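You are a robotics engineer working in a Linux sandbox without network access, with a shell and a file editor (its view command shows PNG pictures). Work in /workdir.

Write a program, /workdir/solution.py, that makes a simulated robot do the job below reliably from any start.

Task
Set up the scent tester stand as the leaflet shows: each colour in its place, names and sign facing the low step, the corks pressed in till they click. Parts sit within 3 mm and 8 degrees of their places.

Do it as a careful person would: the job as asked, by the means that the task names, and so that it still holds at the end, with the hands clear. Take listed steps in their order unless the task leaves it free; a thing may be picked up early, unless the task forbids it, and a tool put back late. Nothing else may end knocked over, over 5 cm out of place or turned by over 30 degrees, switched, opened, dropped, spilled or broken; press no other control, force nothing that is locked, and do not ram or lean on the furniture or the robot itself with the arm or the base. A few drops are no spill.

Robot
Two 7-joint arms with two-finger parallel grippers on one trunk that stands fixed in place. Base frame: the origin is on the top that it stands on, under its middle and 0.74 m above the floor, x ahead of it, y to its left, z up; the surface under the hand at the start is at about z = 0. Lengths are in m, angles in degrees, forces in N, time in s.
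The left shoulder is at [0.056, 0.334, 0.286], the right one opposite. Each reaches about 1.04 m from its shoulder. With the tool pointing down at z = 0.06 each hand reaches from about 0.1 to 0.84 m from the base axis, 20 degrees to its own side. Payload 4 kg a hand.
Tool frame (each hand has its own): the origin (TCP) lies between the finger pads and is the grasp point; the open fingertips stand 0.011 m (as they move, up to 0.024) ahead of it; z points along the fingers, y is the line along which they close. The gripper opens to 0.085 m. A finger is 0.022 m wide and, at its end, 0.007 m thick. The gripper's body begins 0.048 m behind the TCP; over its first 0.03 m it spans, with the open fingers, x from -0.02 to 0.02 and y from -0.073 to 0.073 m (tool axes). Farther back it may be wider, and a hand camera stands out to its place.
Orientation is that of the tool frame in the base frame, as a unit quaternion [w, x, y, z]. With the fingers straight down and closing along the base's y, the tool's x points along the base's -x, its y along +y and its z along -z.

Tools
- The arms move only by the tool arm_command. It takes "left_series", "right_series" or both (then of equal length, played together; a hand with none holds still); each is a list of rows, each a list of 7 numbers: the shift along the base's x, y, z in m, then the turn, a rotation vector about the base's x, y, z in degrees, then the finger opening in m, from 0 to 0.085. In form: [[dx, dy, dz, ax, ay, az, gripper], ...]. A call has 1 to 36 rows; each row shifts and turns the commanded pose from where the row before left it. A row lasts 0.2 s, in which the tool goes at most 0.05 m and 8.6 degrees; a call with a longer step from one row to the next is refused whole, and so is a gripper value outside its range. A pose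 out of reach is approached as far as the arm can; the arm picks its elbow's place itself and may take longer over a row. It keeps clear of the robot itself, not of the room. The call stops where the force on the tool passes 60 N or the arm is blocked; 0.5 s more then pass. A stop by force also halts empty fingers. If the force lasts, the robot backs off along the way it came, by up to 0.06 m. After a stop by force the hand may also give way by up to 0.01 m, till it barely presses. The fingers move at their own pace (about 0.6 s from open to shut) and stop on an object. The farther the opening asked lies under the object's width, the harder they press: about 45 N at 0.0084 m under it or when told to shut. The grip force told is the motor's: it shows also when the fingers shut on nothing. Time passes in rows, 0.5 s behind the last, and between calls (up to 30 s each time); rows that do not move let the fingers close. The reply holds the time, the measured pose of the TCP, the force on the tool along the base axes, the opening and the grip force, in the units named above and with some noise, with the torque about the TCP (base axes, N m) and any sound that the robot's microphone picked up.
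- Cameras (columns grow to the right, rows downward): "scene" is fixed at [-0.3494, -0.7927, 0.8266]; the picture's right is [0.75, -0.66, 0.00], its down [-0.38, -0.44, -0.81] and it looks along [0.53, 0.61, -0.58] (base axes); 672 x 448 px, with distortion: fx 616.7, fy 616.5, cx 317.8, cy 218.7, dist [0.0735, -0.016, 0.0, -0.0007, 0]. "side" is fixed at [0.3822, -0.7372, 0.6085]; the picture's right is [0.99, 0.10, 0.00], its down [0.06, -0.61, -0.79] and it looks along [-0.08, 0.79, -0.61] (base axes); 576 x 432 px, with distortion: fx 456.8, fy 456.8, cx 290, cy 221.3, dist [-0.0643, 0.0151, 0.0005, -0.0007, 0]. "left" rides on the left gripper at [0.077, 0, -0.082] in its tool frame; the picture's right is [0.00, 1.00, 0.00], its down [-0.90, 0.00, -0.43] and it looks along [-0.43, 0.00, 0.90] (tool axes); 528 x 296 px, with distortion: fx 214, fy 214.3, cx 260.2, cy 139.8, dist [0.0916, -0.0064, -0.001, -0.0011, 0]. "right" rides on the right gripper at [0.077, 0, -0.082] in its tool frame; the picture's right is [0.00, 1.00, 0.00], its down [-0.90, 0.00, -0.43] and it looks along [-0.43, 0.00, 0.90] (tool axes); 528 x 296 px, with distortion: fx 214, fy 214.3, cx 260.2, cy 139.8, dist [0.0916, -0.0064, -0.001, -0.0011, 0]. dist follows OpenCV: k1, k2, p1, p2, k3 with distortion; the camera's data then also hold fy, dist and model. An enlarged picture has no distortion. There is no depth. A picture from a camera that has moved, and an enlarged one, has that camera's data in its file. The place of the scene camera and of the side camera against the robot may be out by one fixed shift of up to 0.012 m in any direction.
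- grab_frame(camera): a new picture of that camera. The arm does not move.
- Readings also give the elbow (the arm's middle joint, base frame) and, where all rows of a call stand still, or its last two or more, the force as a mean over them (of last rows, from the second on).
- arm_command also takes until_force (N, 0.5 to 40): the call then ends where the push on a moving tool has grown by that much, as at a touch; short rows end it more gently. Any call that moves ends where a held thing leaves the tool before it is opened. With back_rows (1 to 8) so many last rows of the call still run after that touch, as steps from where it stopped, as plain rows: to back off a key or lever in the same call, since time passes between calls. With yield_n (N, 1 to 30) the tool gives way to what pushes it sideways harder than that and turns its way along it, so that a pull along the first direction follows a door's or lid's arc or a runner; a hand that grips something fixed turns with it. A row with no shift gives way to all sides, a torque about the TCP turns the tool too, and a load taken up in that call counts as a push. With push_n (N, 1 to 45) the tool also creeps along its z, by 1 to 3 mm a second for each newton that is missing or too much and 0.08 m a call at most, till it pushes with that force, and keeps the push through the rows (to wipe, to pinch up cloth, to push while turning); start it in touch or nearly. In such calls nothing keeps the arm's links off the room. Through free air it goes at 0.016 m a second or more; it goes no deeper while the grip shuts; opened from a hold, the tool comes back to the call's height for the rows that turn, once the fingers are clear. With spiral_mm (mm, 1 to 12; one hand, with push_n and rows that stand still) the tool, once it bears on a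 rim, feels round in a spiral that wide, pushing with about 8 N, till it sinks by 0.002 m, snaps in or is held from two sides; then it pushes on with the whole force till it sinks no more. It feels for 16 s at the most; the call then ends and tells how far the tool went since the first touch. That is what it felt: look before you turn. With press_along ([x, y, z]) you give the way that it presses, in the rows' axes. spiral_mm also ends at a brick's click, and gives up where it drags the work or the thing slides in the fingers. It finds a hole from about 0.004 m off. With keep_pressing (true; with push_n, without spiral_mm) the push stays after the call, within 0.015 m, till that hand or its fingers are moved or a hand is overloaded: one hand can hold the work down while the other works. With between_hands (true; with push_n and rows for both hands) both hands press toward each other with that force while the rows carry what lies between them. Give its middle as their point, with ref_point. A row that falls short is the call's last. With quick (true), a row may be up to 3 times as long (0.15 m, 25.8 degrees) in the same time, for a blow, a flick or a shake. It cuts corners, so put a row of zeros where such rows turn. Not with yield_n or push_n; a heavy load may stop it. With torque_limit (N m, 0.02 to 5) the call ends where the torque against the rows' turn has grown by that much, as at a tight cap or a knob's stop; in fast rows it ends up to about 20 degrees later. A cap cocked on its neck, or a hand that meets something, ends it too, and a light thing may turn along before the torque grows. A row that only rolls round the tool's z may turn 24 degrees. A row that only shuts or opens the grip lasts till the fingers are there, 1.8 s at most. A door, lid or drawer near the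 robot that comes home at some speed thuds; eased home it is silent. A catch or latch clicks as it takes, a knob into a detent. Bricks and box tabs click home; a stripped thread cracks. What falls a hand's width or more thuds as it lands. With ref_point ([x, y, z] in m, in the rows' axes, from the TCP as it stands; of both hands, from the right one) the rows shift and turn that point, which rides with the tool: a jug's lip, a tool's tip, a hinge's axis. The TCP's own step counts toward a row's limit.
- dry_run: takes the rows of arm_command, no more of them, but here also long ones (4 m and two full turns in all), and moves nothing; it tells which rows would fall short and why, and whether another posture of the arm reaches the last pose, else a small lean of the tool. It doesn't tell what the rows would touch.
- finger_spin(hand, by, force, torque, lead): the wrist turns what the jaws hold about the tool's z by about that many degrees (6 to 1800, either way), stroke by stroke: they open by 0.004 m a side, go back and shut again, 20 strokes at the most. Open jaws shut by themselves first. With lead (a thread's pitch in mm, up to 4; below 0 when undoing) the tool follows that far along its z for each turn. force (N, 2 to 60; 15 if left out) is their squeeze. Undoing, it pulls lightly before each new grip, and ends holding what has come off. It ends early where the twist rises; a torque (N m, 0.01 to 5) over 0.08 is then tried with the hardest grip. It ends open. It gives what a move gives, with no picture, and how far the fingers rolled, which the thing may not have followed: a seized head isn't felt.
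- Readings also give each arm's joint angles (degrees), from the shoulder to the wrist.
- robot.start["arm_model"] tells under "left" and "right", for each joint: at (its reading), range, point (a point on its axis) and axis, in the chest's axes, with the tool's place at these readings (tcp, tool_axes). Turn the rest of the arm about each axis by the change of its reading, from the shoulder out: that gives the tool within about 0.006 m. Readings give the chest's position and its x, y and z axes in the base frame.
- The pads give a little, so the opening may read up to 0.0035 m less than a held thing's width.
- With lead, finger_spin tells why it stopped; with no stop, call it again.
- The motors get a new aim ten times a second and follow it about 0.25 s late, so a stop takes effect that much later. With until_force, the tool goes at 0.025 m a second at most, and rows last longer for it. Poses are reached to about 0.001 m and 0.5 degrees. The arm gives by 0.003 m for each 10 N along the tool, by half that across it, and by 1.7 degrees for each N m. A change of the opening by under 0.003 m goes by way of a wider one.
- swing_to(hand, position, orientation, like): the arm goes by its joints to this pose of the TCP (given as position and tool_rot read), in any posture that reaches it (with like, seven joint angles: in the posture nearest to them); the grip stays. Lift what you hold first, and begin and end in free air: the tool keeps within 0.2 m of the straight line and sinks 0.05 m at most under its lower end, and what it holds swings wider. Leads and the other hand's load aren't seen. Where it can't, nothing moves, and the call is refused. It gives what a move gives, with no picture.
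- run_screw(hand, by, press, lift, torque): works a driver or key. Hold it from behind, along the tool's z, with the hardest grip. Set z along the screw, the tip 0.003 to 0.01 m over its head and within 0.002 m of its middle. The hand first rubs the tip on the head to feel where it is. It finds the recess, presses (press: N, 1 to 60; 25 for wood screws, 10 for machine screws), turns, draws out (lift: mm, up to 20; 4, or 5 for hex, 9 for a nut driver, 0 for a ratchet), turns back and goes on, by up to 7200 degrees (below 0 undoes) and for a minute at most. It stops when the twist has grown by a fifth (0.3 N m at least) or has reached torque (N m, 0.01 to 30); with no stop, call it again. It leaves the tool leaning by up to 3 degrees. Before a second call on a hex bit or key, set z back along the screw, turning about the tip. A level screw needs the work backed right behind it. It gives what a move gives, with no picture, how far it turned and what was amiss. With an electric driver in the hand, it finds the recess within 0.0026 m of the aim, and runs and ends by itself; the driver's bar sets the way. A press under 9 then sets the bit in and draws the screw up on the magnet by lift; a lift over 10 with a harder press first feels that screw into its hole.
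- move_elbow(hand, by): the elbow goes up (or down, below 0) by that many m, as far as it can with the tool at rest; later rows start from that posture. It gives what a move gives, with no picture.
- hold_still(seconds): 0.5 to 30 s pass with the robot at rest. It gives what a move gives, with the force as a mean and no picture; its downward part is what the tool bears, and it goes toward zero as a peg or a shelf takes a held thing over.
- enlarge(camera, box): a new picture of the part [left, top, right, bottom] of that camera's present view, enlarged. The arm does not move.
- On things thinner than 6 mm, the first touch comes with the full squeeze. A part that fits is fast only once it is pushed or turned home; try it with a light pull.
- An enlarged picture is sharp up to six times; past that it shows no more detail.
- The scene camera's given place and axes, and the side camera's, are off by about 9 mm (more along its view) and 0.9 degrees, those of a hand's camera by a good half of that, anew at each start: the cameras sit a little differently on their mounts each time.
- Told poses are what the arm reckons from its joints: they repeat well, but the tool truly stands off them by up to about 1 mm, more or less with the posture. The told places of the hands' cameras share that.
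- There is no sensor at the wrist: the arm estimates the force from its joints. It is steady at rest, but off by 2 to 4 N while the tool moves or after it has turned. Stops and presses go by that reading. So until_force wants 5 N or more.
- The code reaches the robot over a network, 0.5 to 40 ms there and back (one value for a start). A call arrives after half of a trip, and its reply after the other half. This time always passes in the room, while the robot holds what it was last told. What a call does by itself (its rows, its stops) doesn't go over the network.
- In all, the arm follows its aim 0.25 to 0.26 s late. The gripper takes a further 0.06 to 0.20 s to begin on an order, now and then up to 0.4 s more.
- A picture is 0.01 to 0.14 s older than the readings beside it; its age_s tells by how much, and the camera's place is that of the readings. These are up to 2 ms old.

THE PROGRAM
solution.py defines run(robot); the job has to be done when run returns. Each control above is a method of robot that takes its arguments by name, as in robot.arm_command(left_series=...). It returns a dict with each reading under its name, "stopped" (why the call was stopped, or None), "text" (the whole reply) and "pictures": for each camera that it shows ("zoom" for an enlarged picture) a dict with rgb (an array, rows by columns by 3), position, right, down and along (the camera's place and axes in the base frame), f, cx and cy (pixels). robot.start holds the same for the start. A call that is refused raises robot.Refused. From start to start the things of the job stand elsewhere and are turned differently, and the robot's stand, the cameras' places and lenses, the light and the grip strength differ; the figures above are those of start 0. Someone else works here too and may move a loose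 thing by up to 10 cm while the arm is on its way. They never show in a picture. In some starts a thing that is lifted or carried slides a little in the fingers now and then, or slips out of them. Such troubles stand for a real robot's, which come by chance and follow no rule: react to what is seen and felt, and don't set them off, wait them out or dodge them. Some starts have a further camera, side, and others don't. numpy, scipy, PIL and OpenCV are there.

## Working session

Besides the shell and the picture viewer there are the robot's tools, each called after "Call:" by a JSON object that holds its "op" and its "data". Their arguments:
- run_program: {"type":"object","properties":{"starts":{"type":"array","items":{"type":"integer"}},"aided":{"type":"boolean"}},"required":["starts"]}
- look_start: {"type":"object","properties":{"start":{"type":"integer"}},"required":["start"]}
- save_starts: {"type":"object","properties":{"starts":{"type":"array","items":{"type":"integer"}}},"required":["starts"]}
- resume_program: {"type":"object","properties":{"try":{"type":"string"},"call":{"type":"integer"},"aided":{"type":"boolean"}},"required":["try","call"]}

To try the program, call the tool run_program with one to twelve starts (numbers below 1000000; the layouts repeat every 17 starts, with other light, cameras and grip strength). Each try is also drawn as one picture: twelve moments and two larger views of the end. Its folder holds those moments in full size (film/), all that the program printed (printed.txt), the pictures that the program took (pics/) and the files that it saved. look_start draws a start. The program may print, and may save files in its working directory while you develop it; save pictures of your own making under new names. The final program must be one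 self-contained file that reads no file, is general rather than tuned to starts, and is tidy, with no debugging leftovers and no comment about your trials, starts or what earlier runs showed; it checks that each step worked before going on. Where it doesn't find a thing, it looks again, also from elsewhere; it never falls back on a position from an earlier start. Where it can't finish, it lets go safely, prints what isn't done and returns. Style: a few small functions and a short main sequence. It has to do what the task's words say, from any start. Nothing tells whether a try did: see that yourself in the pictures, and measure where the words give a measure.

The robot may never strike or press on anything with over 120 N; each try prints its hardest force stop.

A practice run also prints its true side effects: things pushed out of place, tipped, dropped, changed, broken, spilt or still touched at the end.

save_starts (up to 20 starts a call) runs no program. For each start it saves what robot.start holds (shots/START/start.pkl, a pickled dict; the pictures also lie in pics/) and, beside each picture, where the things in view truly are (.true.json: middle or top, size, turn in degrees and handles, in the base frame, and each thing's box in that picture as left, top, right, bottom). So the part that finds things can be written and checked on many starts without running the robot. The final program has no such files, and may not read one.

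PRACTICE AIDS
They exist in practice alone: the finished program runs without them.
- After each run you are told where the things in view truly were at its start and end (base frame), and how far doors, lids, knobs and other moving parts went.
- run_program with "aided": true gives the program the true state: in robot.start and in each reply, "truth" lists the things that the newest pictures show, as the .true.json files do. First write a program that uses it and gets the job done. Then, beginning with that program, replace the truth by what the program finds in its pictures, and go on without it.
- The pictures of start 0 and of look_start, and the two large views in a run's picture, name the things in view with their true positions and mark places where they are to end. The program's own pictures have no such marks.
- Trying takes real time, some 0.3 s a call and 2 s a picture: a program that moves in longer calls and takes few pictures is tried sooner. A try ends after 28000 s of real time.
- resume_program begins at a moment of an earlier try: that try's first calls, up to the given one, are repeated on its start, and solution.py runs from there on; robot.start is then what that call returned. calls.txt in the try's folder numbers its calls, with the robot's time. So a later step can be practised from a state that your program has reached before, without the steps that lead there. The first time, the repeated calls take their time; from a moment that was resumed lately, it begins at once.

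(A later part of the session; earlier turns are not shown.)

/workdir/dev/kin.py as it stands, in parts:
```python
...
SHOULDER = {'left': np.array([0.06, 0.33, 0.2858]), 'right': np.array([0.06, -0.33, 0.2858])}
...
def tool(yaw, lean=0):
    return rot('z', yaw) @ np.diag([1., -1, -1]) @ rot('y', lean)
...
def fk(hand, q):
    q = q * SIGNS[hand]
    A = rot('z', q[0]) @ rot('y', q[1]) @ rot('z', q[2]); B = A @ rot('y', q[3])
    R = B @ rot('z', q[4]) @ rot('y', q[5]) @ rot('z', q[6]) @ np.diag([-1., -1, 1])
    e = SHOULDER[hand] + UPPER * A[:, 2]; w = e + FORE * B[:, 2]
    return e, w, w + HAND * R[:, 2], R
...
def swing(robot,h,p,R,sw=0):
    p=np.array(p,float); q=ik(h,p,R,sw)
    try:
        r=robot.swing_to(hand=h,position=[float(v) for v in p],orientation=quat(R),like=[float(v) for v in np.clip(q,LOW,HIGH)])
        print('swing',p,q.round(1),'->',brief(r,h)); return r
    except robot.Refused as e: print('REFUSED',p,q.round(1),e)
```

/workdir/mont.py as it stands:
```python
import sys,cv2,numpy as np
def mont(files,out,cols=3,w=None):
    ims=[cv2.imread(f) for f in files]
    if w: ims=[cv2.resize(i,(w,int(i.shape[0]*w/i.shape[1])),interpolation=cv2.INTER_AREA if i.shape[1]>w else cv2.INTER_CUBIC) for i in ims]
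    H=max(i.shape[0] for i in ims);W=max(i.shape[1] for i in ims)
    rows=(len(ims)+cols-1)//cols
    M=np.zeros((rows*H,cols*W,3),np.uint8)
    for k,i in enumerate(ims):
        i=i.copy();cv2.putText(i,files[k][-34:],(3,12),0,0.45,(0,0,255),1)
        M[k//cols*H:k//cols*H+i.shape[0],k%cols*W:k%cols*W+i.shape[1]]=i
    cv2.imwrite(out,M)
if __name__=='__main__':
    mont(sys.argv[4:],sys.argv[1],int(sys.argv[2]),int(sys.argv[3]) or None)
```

View /tmp/a.png

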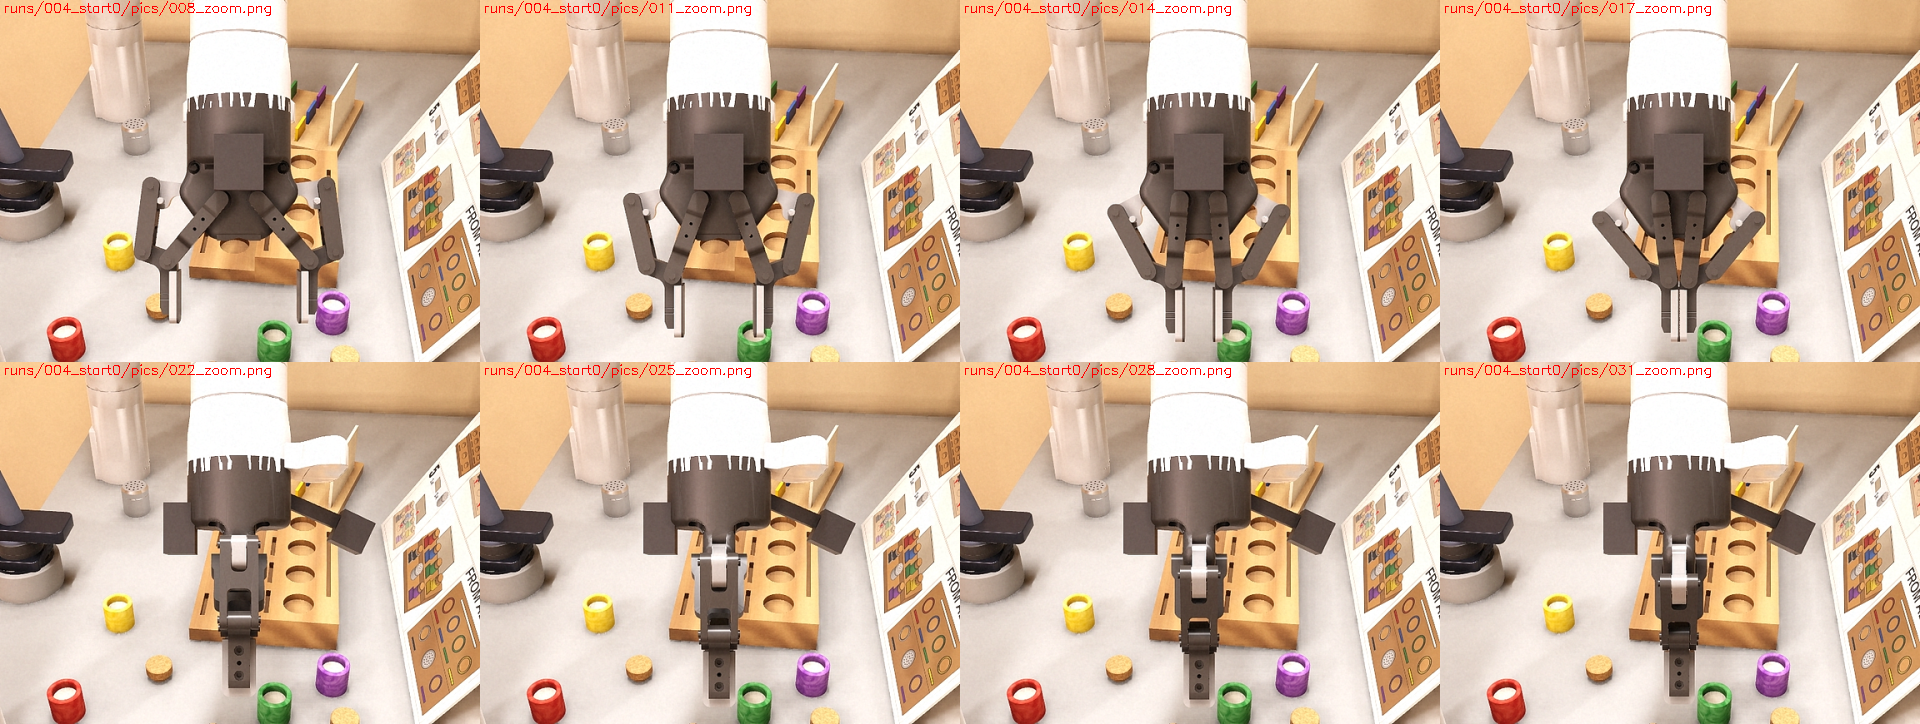

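View /tmp/b.png

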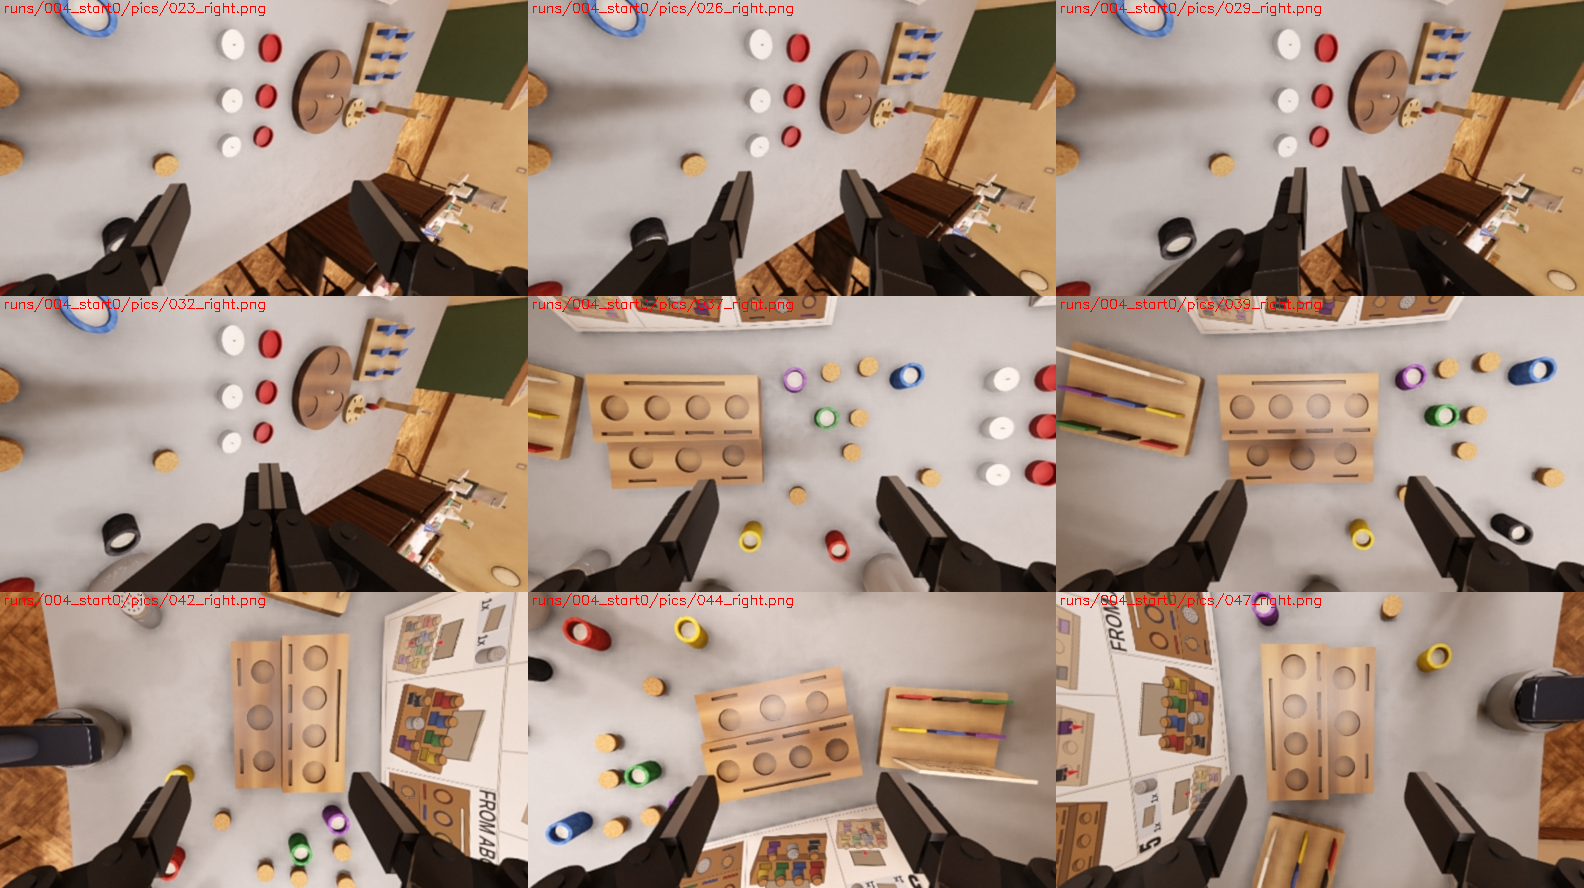

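```bash
cd /workdir; cat dev/kin.py > solution.py; cat >> solution.py <<'E'
def park(robot,h):
    e,w,p,R=fk(h,np.array([0,-15,0,60,0,85,0.]))
    swing(robot,h,[0.37,SHOULDER[h][1],0.36],tool(0,0))
    swing(robot,h,p,R)
def run(robot):
    B=[t for t in robot.start['truth'] if 'block' in t['name']][0]['centre']
    for h,s in(('left',1),('right',-1)):
        if h=='left': swing(robot,'right',[0.37,-0.33,0.36],tool(90,0))
        for x,y in ((0.36,0.40),(0.36,0.16),(0.33,-0.06)):
            swing(robot,h,[x,s*y,0.32],tool(-90*s,10))
            robot.grab_frame(camera=h)
        az=np.degrees(np.arctan2(B[1]-0.33*s,B[0]-0.06))
        for d in (-120*s,0,120*s):
            swing(robot,h,[B[0],B[1],0.18],tool(az+d,0))
            robot.hold_still(seconds=0.5)
            robot.grab_frame(camera=h)
            robot.enlarge(camera=h,box=[100,20,420,200])
        swing(robot,h,[B[0],B[1],0.3],tool(az,0))
        park(robot,h)
    robot.grab_frame(camera='scene')
E
```

```text
(no output)
```

Call:
{"op": "run_program", "data": {"starts": [0,5,11], "aided": true}}

```text
start 0: the program ran to its end; ended at 87 s after 44 calls; force stops 0; side effects: none; picture: runs/005_start0/film.png
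truly, at the start (base frame, m): stepped tester block middle [0.344, 0.03, 0.023], turned -90.0 degrees; red scent tester middle [0.132, -0.232, 0.019], turned 7.0 degrees; red name plaque middle [0.327, 0.266, 0.023], turned -106.0 degrees; blue scent tester middle [0.433, -0.348, 0.019], turned 1.0 degrees; blue name plaque middle [0.396, 0.309, 0.023], turned -106.0 degrees; green scent tester middle [0.367, -0.213, 0.019], turned 103.0 degrees; green name plaque middle [0.36, 0.382, 0.023], turned -106.0 degrees; yellow scent tester middle [0.153, -0.075, 0.019], turned -146.0 degrees; yellow name plaque middle [0.38, 0.251, 0.023], turned -106.0 degrees; black scent tester middle [0.166, -0.335, 0.019], turned -105.0 degrees; black name plaque middle [0.343, 0.324, 0.023], turned -106.0 degrees; purple scent tester middle [0.432, -0.159, 0.019], turned -146.0 degrees; purple name plaque middle [0.413, 0.367, 0.023], turned -106.0 degrees; tester sign middle [0.449, 0.294, 0.051], turned -106.0 degrees; steel shaker middle [0.112, 0.205, 0.024], turned -23.0 degrees; tester cork middle [0.224, -0.162, 0.01], turned -127.0 degrees
truly, at the end (base frame, m): stepped tester block middle [0.344, 0.03, 0.023], turned -90.0 degrees; red scent tester middle [0.132, -0.232, 0.019], turned 7.0 degrees; red name plaque middle [0.327, 0.266, 0.023], turned -106.0 degrees; blue scent tester middle [0.433, -0.348, 0.019], turned 1.0 degrees; blue name plaque middle [0.396, 0.309, 0.023], turned -106.0 degrees; green scent tester middle [0.367, -0.213, 0.019], turned 103.0 degrees; green name plaque middle [0.36, 0.382, 0.023], turned -106.0 degrees; yellow scent tester middle [0.153, -0.075, 0.019], turned -146.0 degrees; yellow name plaque middle [0.38, 0.251, 0.023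], turned -106.0 degrees; black scent tester middle [0.166, -0.335, 0.019], turned -105.0 degrees; black name plaque middle [0.343, 0.324, 0.023], turned -106.0 degrees; purple scent tester middle [0.432, -0.159, 0.019], turned -146.0 degrees; purple name plaque middle [0.413, 0.367, 0.023], turned -106.0 degrees; tester sign middle [0.449, 0.294, 0.051], turned -106.0 degrees; steel shaker middle [0.112, 0.205, 0.024], turned -23.0 degrees; tester cork middle [0.224, -0.162, 0.01], turned -127.0 degrees
g [0.37 0.33 0.36] [-0.  -0.3  0.  97.1  0.  83.2  0. ] -> t=43.8 stop=None p=[0.3695, 0.33, 0.3601] q=[0.0, 1.0, 0.001, -0.001] J=[9.0, -0.6, 9.2, 97.3, 0.1, 83.3, 0.1] F=[-0.2, 1.7, 1.9] w=0.0853 g=0.1 {}
swing [0.41049407 0.33       0.71563319] [ -0. -15.   0.  60.   0.  85.   0.] -> t=46.2 stop=None p=[0.4103, 0.3301, 0.7155] q=[-0.002, 0.907, -0.002, 0.422] J=[0.7, -15.0, 0.5, 59.9, 0.3, 85.2, 0.2] F=[0.4, 1.9, 1.4] w=0.0853 g=0.0 {}
swing [ 0.36 -0.4   0.32] [-22.4   2.8  -0.  102.1  -9.4  79.  114.5] -> t=48.1 stop=None p=[0.3599, -0.4001, 0.3201] q=[-0.063, 0.702, 0.706, 0.062] J=[-17.0, 2.8, 6.1, 102.2, -9.8, 79.2, 115.5] F=[-1.3, 1.4, -1.1] w=0.0853 g=0.1 {}
swing [ 0.36 -0.16  0.32] [ 21.2   2.5  -0.  102.5  -9.8  71.6  71.6] -> t=51.0 stop=None p=[0.3602, -0.1596, 0.32] q=[-0.061, 0.704, 0.704, 0.061] J=[20.1, 2.6, -1.0, 102.5, -9.7, 71.6, 71.8] F=[-0.7, 0.3, 1.2] w=0.0853 g=0.0 {}
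swing [0.33 0.06 0.32] [51.2 17.   0.  84.6 -6.6 70.7 40.5] -> t=53.3 stop=None p=[0.3297, 0.0605, 0.3195] q=[-0.061, 0.705, 0.704, 0.061] J=[50.3, 17.2, -1.2, 84.5, -6.1, 70.7, 40.1] F=[-0.6, 0.5, -0.9] w=0.0853 g=0.0 {}
swing [0.344 0.03  0.18 ] [ 51.7  27.4  -0.   95.2  -0.   57.3 120. ] -> t=58.1 stop=None p=[0.3444, 0.0295, 0.1796] q=[-0.001, 0.07, 0.998, 0.001] J=[51.9, 27.4, 0.8, 95.4, -0.6, 57.2, 121.1] F=[-1.8, 1.2, 1.0] w=0.0853 g=0.0 {}
swing [0.344 0.03  0.18 ] [51.7 27.4 -0.  95.2 -0.  57.3 -0. ] -> t=65.9 stop=None p=[0.3442, 0.0297, 0.1798] q=[-0.001, 0.899, 0.438, -0.001] J=[51.5, 27.5, 0.1, 95.1, -0.2, 57.5, 0.7] F=[-0.3, 0.8, 0.6] w=0.0853 g=0.1 {}
swing [0.344 0.03  0.18 ] [  51.7   27.4   -0.    95.2   -0.    57.3 -120. ] -> t=73.6 stop=None p=[0.3436, 0.0303, 0.1807] q=[-0.002, 0.828, -0.561, 0.001] J=[52.3, 27.2, 0.7, 95.5, -0.2, 57.1, -119.6] F=[-1.4, 1.1, -1.2] w=0.0853 g=0.0 {}
swing [0.344 0.03  0.3  ] [51.7 21.1  0.  81.5 -0.  77.4 -0. ] -> t=81.4 stop=None p=[0.3442, 0.0301, 0.3] q=[0.001, 0.9, 0.436, -0.002] J=[50.1, 21.4, -2.1, 81.2, 0.8, 77.6, -0.5] F=[-0.6, 1.3, -0.7] w=0.0853 g=0.0 {}
swing [ 0.37 -0.33  0.36] [ 0.  -0.3 -0.  97.1 -0.  83.2 -0. ] -> t=84.3 stop=None p=[0.3694, -0.3307, 0.3606] q=[-0.001, 1.0, 0.002, -0.001] J=[5.7, -0.5, 6.1, 97.1, -0.1, 83.5, 0.6] F=[-1.7, 1.9, 0.4] w=0.0853 g=0.0 {}
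swing [ 0.41049407 -0.33        0.71563319] [  0. -15.  -0.  60.  -0.  85.  -0.] -> t=86.7 stop=None p=[0.4103, -0.33, 0.7166] q=[0.0, 0.907, -0.001, 0.42] J=[-0.3, -14.7, 0.1, 59.3, -0.2, 85.7, 0.2] F=[-0.7, 0.1, 0.3] w=0.0853 g=0.1 {}

start 5: the program ran to its end; ended at 84 s after 44 calls; force stops 0; side effects: none; picture: runs/005_start5/film.png
truly, at the start (base frame, m): stepped tester block middle [0.331, 0.006, 0.023], turned -87.0 degrees; red scent tester middle [0.389, -0.402, 0.019], turned 9.0 degrees; red name plaque middle [0.387, 0.206, 0.023], turned -86.0 degrees; blue scent tester middle [0.424, -0.258, 0.019], turned 89.0 degrees; blue name plaque middle [0.437, 0.27, 0.023], turned -86.0 degrees; green scent tester middle [0.159, -0.311, 0.019], turned -119.0 degrees; green name plaque middle [0.378, 0.326, 0.023], turned -86.0 degrees; yellow scent tester middle [0.226, -0.168, 0.019], turned 161.0 degrees; yellow name plaque middle [0.442, 0.211, 0.023], turned -86.0 degrees; black scent tester middle [0.569, -0.254, 0.019], turned 108.0 degrees; black name plaque middle [0.383, 0.266, 0.023], turned -86.0 degrees; purple scent tester middle [0.317, 0.181, 0.019], turned 118.0 degrees; purple name plaque middle [0.433, 0.33, 0.023], turned -86.0 degrees; tester sign middle [0.492, 0.275, 0.051], turned -86.0 degrees; steel shaker middle [0.252, 0.324, 0.024], turned 3.0 degrees; tester cork middle [0.395, -0.188, 0.01], turned -95.0 degrees
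truly, at the end (base frame, m): stepped tester block middle [0.331, 0.006, 0.023], turned -87.0 degrees; red scent tester middle [0.389, -0.402, 0.019], turned 9.0 degrees; red name plaque middle [0.387, 0.206, 0.023], turned -86.0 degrees; blue scent tester middle [0.424, -0.258, 0.019], turned 89.0 degrees; blue name plaque middle [0.437, 0.27, 0.023], turned -86.0 degrees; green scent tester middle [0.159, -0.311, 0.019], turned -119.0 degrees; green name plaque middle [0.378, 0.326, 0.023], turned -86.0 degrees; yellow scent tester middle [0.226, -0.168, 0.019], turned 161.0 degrees; yellow name plaque middle [0.442, 0.211, 0.023], turned -86.0 degrees; black scent tester middle [0.569, -0.254, 0.019], turned 108.0 degrees; black name plaque middle [0.383, 0.266, 0.023], turned -86.0 degrees; purple scent tester middle [0.317, 0.181, 0.019], turned 118.0 degrees; purple name plaque middle [0.433, 0.33, 0.023], turned -86.0 degrees; tester sign middle [0.492, 0.275, 0.051], turned -86.0 degrees; steel shaker middle [0.252, 0.324, 0.024], turned 3.0 degrees; tester cork middle [0.395, -0.188, 0.01], turned -95.0 degrees
37 0.33 0.36] [-0.  -0.3  0.  97.1  0.  83.2  0. ] -> t=41.6 stop=None p=[0.3695, 0.3305, 0.3606] q=[0.001, 1.0, -0.001, 0.002] J=[10.4, -0.8, 10.8, 97.4, 0.0, 83.2, 0.4] F=[-4.0, -0.7, -0.3] w=0.0851 g=0.1 {}
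swing [0.41049407 0.33       0.71563319] [ -0. -15.   0.  60.   0.  85.   0.] -> t=43.9 stop=None p=[0.4106, 0.3299, 0.7155] q=[0.001, 0.907, 0.002, 0.421] J=[0.4, -14.8, 0.5, 59.7, 0.1, 85.3, -0.1] F=[-2.8, 0.4, 1.4] w=0.0851 g=0.1 {}
swing [ 0.36 -0.4   0.32] [-22.4   2.8  -0.  102.1  -9.4  79.  114.5] -> t=45.9 stop=None p=[0.3602, -0.3998, 0.32] q=[-0.061, 0.705, 0.704, 0.061] J=[-18.8, 2.7, 3.9, 102.3, -9.5, 79.0, 114.8] F=[-0.6, 5.4, 2.2] w=0.0851 g=0.1 {}
swing [ 0.36 -0.16  0.32] [ 21.2   2.5  -0.  102.5  -9.8  71.6  71.6] -> t=48.7 stop=None p=[0.3604, -0.1599, 0.3199] q=[-0.058, 0.705, 0.704, 0.061] J=[17.0, 2.6, -4.5, 102.4, -9.2, 71.5, 71.0] F=[-0.6, 4.5, 1.6] w=0.0851 g=0.0 {}
swing [0.33 0.06 0.32] [51.2 17.   0.  84.6 -6.6 70.7 40.5] -> t=51.0 stop=None p=[0.3299, 0.0608, 0.3201] q=[-0.062, 0.705, 0.704, 0.06] J=[50.7, 17.2, -0.5, 84.3, -6.6, 71.0, 40.4] F=[-1.2, 4.9, 1.3] w=0.0851 g=0.1 {}
swing [0.331 0.006 0.18 ] [ 51.1  24.4   0.  100.5  -0.   55.2 120. ] -> t=55.7 stop=None p=[0.3314, 0.0059, 0.1798] q=[0.0, 0.077, 0.997, 0.0] J=[48.3, 24.6, -3.5, 100.3, 1.8, 55.2, 118.6] F=[-1.1, 1.6, 0.6] w=0.0851 g=0.0 {}
swing [0.331 0.006 0.18 ] [ 51.1  24.4   0.  100.5  -0.   55.2  -0. ] -> t=63.4 stop=None p=[0.3305, 0.0059, 0.1798] q=[0.002, 0.903, 0.431, 0.0] J=[50.5, 24.4, -0.7, 100.4, 0.6, 55.2, -0.5] F=[-0.8, 7.0, 2.2] w=0.0851 g=0.0 {}
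swing [0.331 0.006 0.18 ] [  51.1   24.4    0.   100.5   -0.    55.2 -120. ] -> t=71.1 stop=None p=[0.3307, 0.006, 0.1798] q=[-0.001, 0.824, -0.567, 0.002] J=[52.4, 24.3, 1.9, 100.7, -0.8, 54.9, -119.3] F=[-1.5, 5.2, 1.5] w=0.0851 g=0.0 {}
swing [0.331 0.006 0.3  ] [51.1 17.6 -0.  86.7 -0.  75.7 -0. ] -> t=78.8 stop=None p=[0.3313, 0.0056, 0.2996] q=[0.0, 0.902, 0.431, 0.001] J=[49.4, 17.6, -2.2, 86.8, 0.8, 75.6, -0.5] F=[-1.1, 6.1, 2.7] w=0.0851 g=0.0 {}
swing [ 0.37 -0.33  0.36] [ 0.  -0.3 -0.  97.1 -0.  83.2 -0. ] -> t=81.7 stop=None p=[0.37, -0.3307, 0.3602] q=[-0.003, 1.0, 0.002, 0.0] J=[4.5, -0.4, 5.1, 97.2, -0.2, 83.3, 0.8] F=[-1.6, 7.4, 2.2] w=0.0851 g=0.1 {}
swing [ 0.41049407 -0.33        0.71563319] [  0. -15.  -0.  60.  -0.  85.  -0.] -> t=84.0 stop=None p=[0.4101, -0.3297, 0.7159] q=[-0.001, 0.907, 0.001, 0.42] J=[0.0, -14.8, 0.4, 59.5, -0.4, 85.5, 0.4] F=[-1.1, 6.2, 3.8] w=0.0851 g=0.1 {}

start 11: the program ran to its end; ended at 87 s after 44 calls; force stops 0; side effects: none; picture: runs/005_start11/film.png
truly, at the start (base frame, m): stepped tester block middle [0.375, -0.054, 0.023], turned -1.0 degrees; red scent tester middle [0.177, -0.106, 0.019], turned -179.0 degrees; red name plaque middle [0.321, 0.161, 0.023], turned -81.0 degrees; blue scent tester middle [0.37, -0.294, 0.019], turned -61.0 degrees; blue name plaque middle [0.366, 0.229, 0.023], turned -81.0 degrees; green scent tester middle [0.475, -0.421, 0.019], turned -85.0 degrees; green name plaque middle [0.302, 0.28, 0.023], turned -81.0 degrees; yellow scent tester middle [0.33, -0.192, 0.019], turned -172.0 degrees; yellow name plaque middle [0.375, 0.169, 0.023], turned -81.0 degrees; black scent tester middle [0.085, -0.45, 0.019], turned -69.0 degrees; black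 name plaque middle [0.311, 0.22, 0.023], turned -81.0 degrees; purple scent tester middle [0.403, -0.218, 0.019], turned -24.0 degrees; purple name plaque middle [0.357, 0.288, 0.023], turned -81.0 degrees; tester sign middle [0.42, 0.237, 0.051], turned -81.0 degrees; steel shaker middle [0.137, 0.021, 0.024], turned 83.0 degrees; tester cork middle [0.315, -0.386, 0.01], turned -118.0 degrees
truly, at the end (base frame, m): stepped tester block middle [0.375, -0.054, 0.023], turned -1.0 degrees; red scent tester middle [0.177, -0.106, 0.019], turned -179.0 degrees; red name plaque middle [0.321, 0.161, 0.023], turned -81.0 degrees; blue scent tester middle [0.37, -0.294, 0.019], turned -61.0 degrees; blue name plaque middle [0.366, 0.229, 0.023], turned -81.0 degrees; green scent tester middle [0.475, -0.421, 0.019], turned -85.0 degrees; green name plaque middle [0.302, 0.28, 0.023], turned -81.0 degrees; yellow scent tester middle [0.33, -0.192, 0.019], turned -172.0 degrees; yellow name plaque middle [0.375, 0.169, 0.023], turned -81.0 degrees; black scent tester middle [0.085, -0.45, 0.019], turned -69.0 degrees; black name plaque middle [0.311, 0.22, 0.023], turned -81.0 degrees; purple scent tester middle [0.403, -0.218, 0.019], turned -24.0 degrees; purple name plaque middle [0.357, 0.288, 0.023], turned -81.0 degrees; tester sign middle [0.42, 0.237, 0.051], turned -81.0 degrees; steel shaker middle [0.137, 0.021, 0.024], turned 83.0 degrees; tester cork middle [0.315, -0.386, 0.01], turned -118.0 degrees
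.  97.1  0.  83.2  0. ] -> t=43.9 stop=None p=[0.3698, 0.3306, 0.3597] q=[0.002, 1.0, 0.001, -0.002] J=[5.1, -0.3, 5.7, 97.1, -0.2, 83.3, 0.4] F=[1.3, 0.4, -0.5] w=0.0851 g=0.1 {}
swing [0.41049407 0.33       0.71563319] [ -0. -15.   0.  60.   0.  85.   0.] -> t=46.4 stop=None p=[0.4106, 0.33, 0.7164] q=[0.001, 0.907, 0.001, 0.422] J=[-0.6, -14.8, 0.0, 59.5, -0.5, 85.4, 0.3] F=[2.3, -0.5, -1.4] w=0.0851 g=0.1 {}
swing [ 0.36 -0.4   0.32] [-22.4   2.8  -0.  102.1  -9.4  79.  114.5] -> t=48.4 stop=None p=[0.36, -0.4, 0.3194] q=[-0.061, 0.705, 0.704, 0.063] J=[-21.7, 2.7, 1.1, 102.4, -9.5, 78.8, 115.0] F=[-2.3, -3.3, -2.6] w=0.0851 g=0.1 {}
swing [ 0.36 -0.16  0.32] [ 21.2   2.5  -0.  102.5  -9.8  71.6  71.6] -> t=51.3 stop=None p=[0.3599, -0.1593, 0.3202] q=[-0.059, 0.705, 0.705, 0.06] J=[15.1, 2.7, -6.6, 102.2, -9.2, 71.6, 71.0] F=[-1.7, -2.4, -2.6] w=0.0851 g=0.1 {}
swing [0.33 0.06 0.32] [51.2 17.   0.  84.6 -6.6 70.7 40.5] -> t=53.6 stop=None p=[0.3295, 0.0599, 0.3194] q=[-0.059, 0.705, 0.705, 0.059] J=[50.7, 17.2, -0.8, 84.4, -6.1, 70.9, 40.2] F=[-2.7, -3.4, -2.1] w=0.0851 g=0.1 {}
swing [ 0.375 -0.054  0.18 ] [ 41.2  22.9  -0.  102.9  -0.   54.2 120. ] -> t=58.4 stop=None p=[0.3753, -0.0538, 0.1798] q=[0.001, 0.164, 0.986, 0.0] J=[42.2, 22.9, 1.5, 102.9, -0.6, 54.2, 120.7] F=[-1.7, -2.3, -0.7] w=0.0851 g=0.0 {}
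swing [ 0.375 -0.054  0.18 ] [ 41.2  22.9  -0.  102.9  -0.   54.2  -0. ] -> t=66.3 stop=None p=[0.3748, -0.0537, 0.1799] q=[-0.002, 0.936, 0.352, -0.001] J=[41.2, 22.9, 0.3, 102.9, -0.4, 54.1, 0.5] F=[-2.9, -3.3, -2.4] w=0.0851 g=0.0 {}
swing [ 0.375 -0.054  0.18 ] [  41.2   22.9   -0.   102.9   -0.    54.2 -120. ] -> t=74.1 stop=None p=[0.3755, -0.054, 0.1798] q=[-0.001, 0.773, -0.635, 0.0] J=[42.1, 22.9, 1.5, 103.0, -0.8, 54.0, -119.0] F=[-1.7, -3.0, -3.5] w=0.0851 g=0.1 {}
swing [ 0.375 -0.054  0.3  ] [41.2 15.9 -0.  89.1 -0.  75.1  0. ] -> t=81.9 stop=None p=[0.375, -0.0535, 0.2999] q=[-0.001, 0.937, 0.35, 0.001] J=[40.5, 15.8, -0.8, 89.1, 0.1, 74.9, -0.2] F=[-2.7, -3.0, -4.5] w=0.0851 g=0.0 {}
swing [ 0.37 -0.33  0.36] [ 0.  -0.3 -0.  97.1 -0.  83.2 -0. ] -> t=84.5 stop=None p=[0.37, -0.3297, 0.3606] q=[0.001, 1.0, 0.0, 0.002] J=[7.3, -0.7, 7.4, 97.4, 0.2, 83.1, 0.1] F=[-1.5, -2.8, -3.1] w=0.0851 g=0.1 {}
swing [ 0.41049407 -0.33        0.71563319] [  0. -15.  -0.  60.  -0.  85.  -0.] -> t=86.8 stop=None p=[0.4101, -0.3302, 0.7158] q=[0.0, 0.906, 0.001, 0.423] J=[0.4, -15.0, 0.5, 60.0, 0.1, 85.0, 0.1] F=[-2.1, -1.6, -3.8] w=0.0851 g=0.2 {}
```

```bash
cd /workdir; ls runs; cut -c1-230 runs/*_start11/printed.txt; grep -c REFUSED runs/*/printed.txt
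```

```text
002_start1
003_start1
004_start0
005_start0
005_start11
005_start5
swing [ 0.37 -0.33  0.36] [ 0.  -0.3 -0.  97.1 -0.  83.2 90. ] -> t=3.4 stop=None p=[0.3694, -0.3302, 0.3597] q=[0.0, 0.706, 0.708, 0.0] J=[-10.0, -0.1, -9.7, 96.9, 0.0, 83.2, 90.4] F=[-0.9, -2.8, -2.1] w=0.0851 g=0.1 {}
swing [0.36 0.4  0.32] [-22.4   2.8  -0.  102.1  -9.4  79.  114.5] -> t=7.4 stop=None p=[0.36, 0.4, 0.3196] q=[0.06, 0.705, -0.705, 0.061] J=[-25.0, 2.8, -2.7, 102.2, -9.1, 78.8, 114.4] F=[1.2, -1.1, -0.7] w=0.0851 g=0.0 {}
swing [0.36 0.16 0.32] [ 21.2   2.5  -0.  102.5  -9.8  71.6  71.6] -> t=10.3 stop=None p=[0.3602, 0.159, 0.3196] q=[0.061, 0.705, -0.704, 0.06] J=[11.1, 3.0, -10.5, 102.1, -9.2, 71.6, 70.9] F=[1.6, 0.0, -0.1] w=0.0851 g=0.1 {}
swing [ 0.33 -0.06  0.32] [51.2 17.   0.  84.6 -6.6 70.7 40.5] -> t=12.8 stop=None p=[0.3303, -0.0603, 0.3198] q=[0.061, 0.705, -0.704, 0.06] J=[50.6, 17.2, -0.7, 84.3, -6.4, 70.9, 40.4] F=[2.1, 0.1, -0.2] w=0.0851 g=0.1 {}
swing [ 0.375 -0.054  0.18 ] [ 50.6  31.9  -0.   87.3   0.   60.8 120. ] -> t=17.5 stop=None p=[0.3749, -0.0538, 0.1798] q=[0.0, -0.081, 0.997, -0.003] J=[49.4, 31.8, -1.6, 87.6, 0.9, 60.4, 119.5] F=[0.8, 0.7, -1.2] w=0.0851 g=0.1
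swing [ 0.375 -0.054  0.18 ] [50.6 31.9 -0.  87.3  0.  60.8 -0. ] -> t=25.3 stop=None p=[0.3747, -0.0541, 0.1799] q=[-0.001, 0.904, -0.427, -0.001] J=[51.1, 32.0, 0.9, 87.2, -0.5, 60.9, 0.5] F=[1.3, 0.4, -0.8] w=0.0851 g=0.0 {}
swing [ 0.375 -0.054  0.18 ] [  50.6   31.9   -0.    87.3    0.    60.8 -120. ] -> t=33.1 stop=None p=[0.3749, -0.0541, 0.1804] q=[0.002, 0.824, 0.567, 0.0] J=[51.9, 31.7, 2.3, 87.6, -1.4, 60.6, -118.5] F=[2.1, -0.6, -1.8] w=0.085
swing [ 0.375 -0.054  0.3  ] [50.6 26.4  0.  73.4  0.  80.2 -0. ] -> t=41.0 stop=None p=[0.3749, -0.0538, 0.2996] q=[0.0, 0.904, -0.428, 0.001] J=[49.6, 26.3, -1.4, 73.5, 0.6, 80.1, -0.3] F=[2.4, 0.2, -1.1] w=0.0851 g=0.1 {}
swing [0.37 0.33 0.36] [-0.  -0.3  0.  97.1  0.  83.2  0. ] -> t=43.9 stop=None p=[0.3698, 0.3306, 0.3597] q=[0.002, 1.0, 0.001, -0.002] J=[5.1, -0.3, 5.7, 97.1, -0.2, 83.3, 0.4] F=[1.3, 0.4, -0.5] w=0.0851 g=0.1 {}
swing [0.41049407 0.33       0.71563319] [ -0. -15.   0.  60.   0.  85.   0.] -> t=46.4 stop=None p=[0.4106, 0.33, 0.7164] q=[0.001, 0.907, 0.001, 0.422] J=[-0.6, -14.8, 0.0, 59.5, -0.5, 85.4, 0.3] F=[2.3, -0.5, -1.4] w=0.0851 g=0
swing [ 0.36 -0.4   0.32] [-22.4   2.8  -0.  102.1  -9.4  79.  114.5] -> t=48.4 stop=None p=[0.36, -0.4, 0.3194] q=[-0.061, 0.705, 0.704, 0.063] J=[-21.7, 2.7, 1.1, 102.4, -9.5, 78.8, 115.0] F=[-2.3, -3.3, -2.6] w=0.0851 g=0.1 {}
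swing [ 0.36 -0.16  0.32] [ 21.2   2.5  -0.  102.5  -9.8  71.6  71.6] -> t=51.3 stop=None p=[0.3599, -0.1593, 0.3202] q=[-0.059, 0.705, 0.705, 0.06] J=[15.1, 2.7, -6.6, 102.2, -9.2, 71.6, 71.0] F=[-1.7, -2.4, -2.6] w=0.0851 g=0.1 
swing [0.33 0.06 0.32] [51.2 17.   0.  84.6 -6.6 70.7 40.5] -> t=53.6 stop=None p=[0.3295, 0.0599, 0.3194] q=[-0.059, 0.705, 0.705, 0.059] J=[50.7, 17.2, -0.8, 84.4, -6.1, 70.9, 40.2] F=[-2.7, -3.4, -2.1] w=0.0851 g=0.1 {}
swing [ 0.375 -0.054  0.18 ] [ 41.2  22.9  -0.  102.9  -0.   54.2 120. ] -> t=58.4 stop=None p=[0.3753, -0.0538, 0.1798] q=[0.001, 0.164, 0.986, 0.0] J=[42.2, 22.9, 1.5, 102.9, -0.6, 54.2, 120.7] F=[-1.7, -2.3, -0.7] w=0.0851 g=0.
swing [ 0.375 -0.054  0.18 ] [ 41.2  22.9  -0.  102.9  -0.   54.2  -0. ] -> t=66.3 stop=None p=[0.3748, -0.0537, 0.1799] q=[-0.002, 0.936, 0.352, -0.001] J=[41.2, 22.9, 0.3, 102.9, -0.4, 54.1, 0.5] F=[-2.9, -3.3, -2.4] w=0.0851 g=
swing [ 0.375 -0.054  0.18 ] [  41.2   22.9   -0.   102.9   -0.    54.2 -120. ] -> t=74.1 stop=None p=[0.3755, -0.054, 0.1798] q=[-0.001, 0.773, -0.635, 0.0] J=[42.1, 22.9, 1.5, 103.0, -0.8, 54.0, -119.0] F=[-1.7, -3.0, -3.5] w=0.
swing [ 0.375 -0.054  0.3  ] [41.2 15.9 -0.  89.1 -0.  75.1  0. ] -> t=81.9 stop=None p=[0.375, -0.0535, 0.2999] q=[-0.001, 0.937, 0.35, 0.001] J=[40.5, 15.8, -0.8, 89.1, 0.1, 74.9, -0.2] F=[-2.7, -3.0, -4.5] w=0.0851 g=0.0 {}
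swing [ 0.37 -0.33  0.36] [ 0.  -0.3 -0.  97.1 -0.  83.2 -0. ] -> t=84.5 stop=None p=[0.37, -0.3297, 0.3606] q=[0.001, 1.0, 0.0, 0.002] J=[7.3, -0.7, 7.4, 97.4, 0.2, 83.1, 0.1] F=[-1.5, -2.8, -3.1] w=0.0851 g=0.1 {}
swing [ 0.41049407 -0.33        0.71563319] [  0. -15.  -0.  60.  -0.  85.  -0.] -> t=86.8 stop=None p=[0.4101, -0.3302, 0.7158] q=[0.0, 0.906, 0.001, 0.423] J=[0.4, -15.0, 0.5, 60.0, 0.1, 85.0, 0.1] F=[-2.1, -1.6, -3.8] w=0.0851 
runs/003_start1/printed.txt:0
runs/004_start0/printed.txt:1
runs/005_start0/printed.txt:0
runs/005_start11/printed.txt:0
runs/005_start5/printed.txt:0
```

```bash
cd /workdir; ls runs/005_start5/pics/*.png | xargs -n1 basename | tr '\n' ' '; python3 mont.py /tmp/a.png 3 0 $(ls runs/005_start5/pics/*.png | grep -v 000_ | grep -v scene)
```

```text
000_left.png 000_right.png 000_scene.png 000_side.png 004_left.png 006_left.png 009_left.png 013_left.png 014_zoom.png 018_left.png 019_zoom.png 023_left.png 024_zoom.png 031_right.png 033_right.png 036_right.png 040_right.png 041_zoom.png 045_right.png 046_zoom.png 050_right.png 051_zoom.png 057_scene.png 
```

View /tmp/a.png

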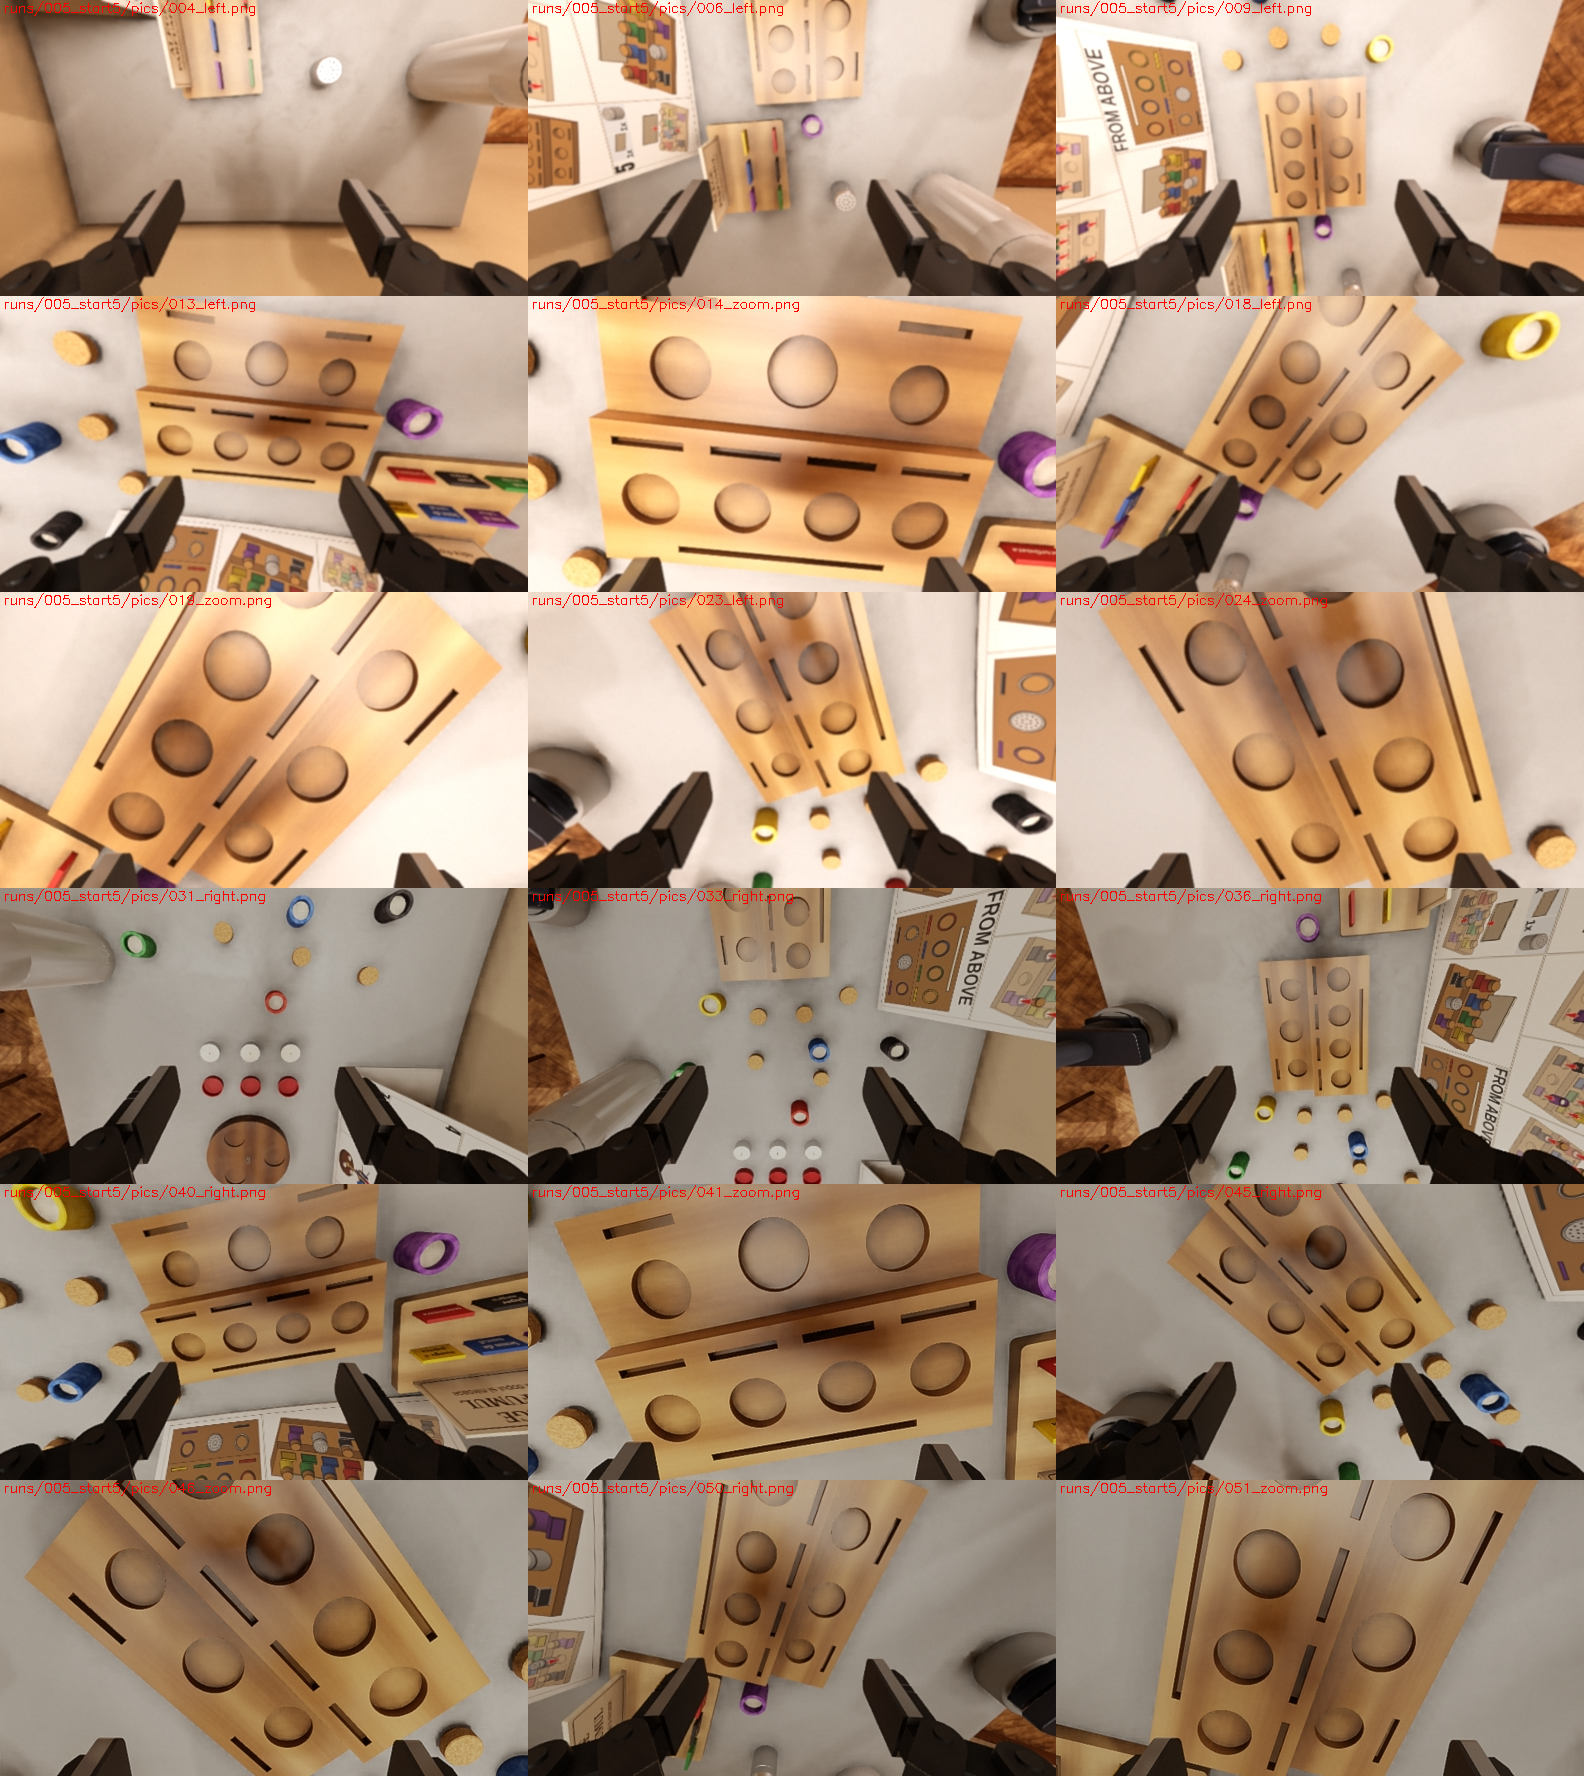

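```bash
cd /workdir; cat > dev/io_.py <<'E'
import json,glob,cv2,numpy as np,os
def load(path):
    path=path[:-4] if path.endswith('.png') else path
    d=json.load(open(path+'.json'))
    d={k:(np.array(v) if isinstance(v,list) else v) for k,v in d.items()}
    d['rgb']=cv2.imread(path+'.png')[:,:,::-1].copy()
    return d
def pics(run,suffix=''):
    return [p for p in sorted(glob.glob(f'runs/{run}/pics/*{suffix}.png')) if '/000_' not in p]
def save(path,rgb): cv2.imwrite(path,np.clip(rgb,0,255).astype(np.uint8)[:,:,::-1])
def tile(ims,cols):
    H=max(i.shape[0] for i in ims);W=max(i.shape[1] for i in ims)
    M=np.zeros(((len(ims)+cols-1)//cols*H,cols*W,3),np.uint8)
    for k,i in enumerate(ims): M[k//cols*H:k//cols*H+i.shape[0],k%cols*W:k%cols*W+i.shape[1]]=np.clip(i,0,255)
    return M
E
cat > dev/v0.py <<'E'
import numpy as np, cv2
from scipy.spatial.transform import Rotation
from scipy.optimize import least_squares
class View:
    def __init__(s,pic,mount=np.zeros(6)):
        s.pic=pic; s.rgb=pic['rgb'].astype(np.float32)
        u,_,vt=np.linalg.svd(np.column_stack([pic['right'],pic['down'],pic['along']]))
        s.R0=u@vt; s.p0=np.array(pic['position'],float); s.set(mount)
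    def set(s,m):
        s.R=s.R0@Rotation.from_rotvec(m[3:]).as_matrix(); s.p=s.p0+s.R0@m[:3]; return s
    def project(s,P):
        c=(P-s.p)@s.R; z=np.maximum(c[...,2],1e-3); x=c[...,0]/z; y=c[...,1]/z
        k1,k2,p1,p2,k3=s.pic.get('dist',np.zeros(5)); r=np.minimum(x*x+y*y,3)
        g=1+r*(k1+r*(k2+r*k3))
        return np.stack([s.pic['f']*(x*g+2*p1*x*y+p2*(r+2*x*x))+s.pic['cx'],s.pic.get('fy',s.pic['f'])*(y*g+p1*(r+2*y*y)+2*p2*x*y)+s.pic['cy']],-1)
    def sample(s,uv):
        uv=uv.astype(np.float32); return cv2.remap(s.rgb,uv[...,0],uv[...,1],cv2.INTER_CUBIC)
def frame(x,y,yaw):
    c,s=np.cos(np.radians(yaw)),np.sin(np.radians(yaw)); return np.array([[c,-s,0],[s,c,0],[0,0,1]]),np.array([x,y,0])
E
cat > /tmp/t.py <<'E'
import sys; sys.path.insert(0,'dev')
from io_ import *; from v0 import *
v=View(load('runs/003_start1/pics/007_zoom'))
R,t=frame(0.352,0.035,-92)
ims=[]
for z in (0.046,0.022):
    X,Y=np.meshgrid(np.arange(-150,150,1/3)/1000,np.arange(120,-120,-1/3)/1000)
    im=v.sample(v.project(np.stack([X,Y,0*X+z],-1)@R.T+t))
    for k in range(0,900,30): cv2.line(im,(k,0),(k,8),(0,0,255)); 
    ims.append(im)
save('/tmp/a.png',tile(ims,2))
E
python3 /tmp/t.py
```

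```text
(no output)
```

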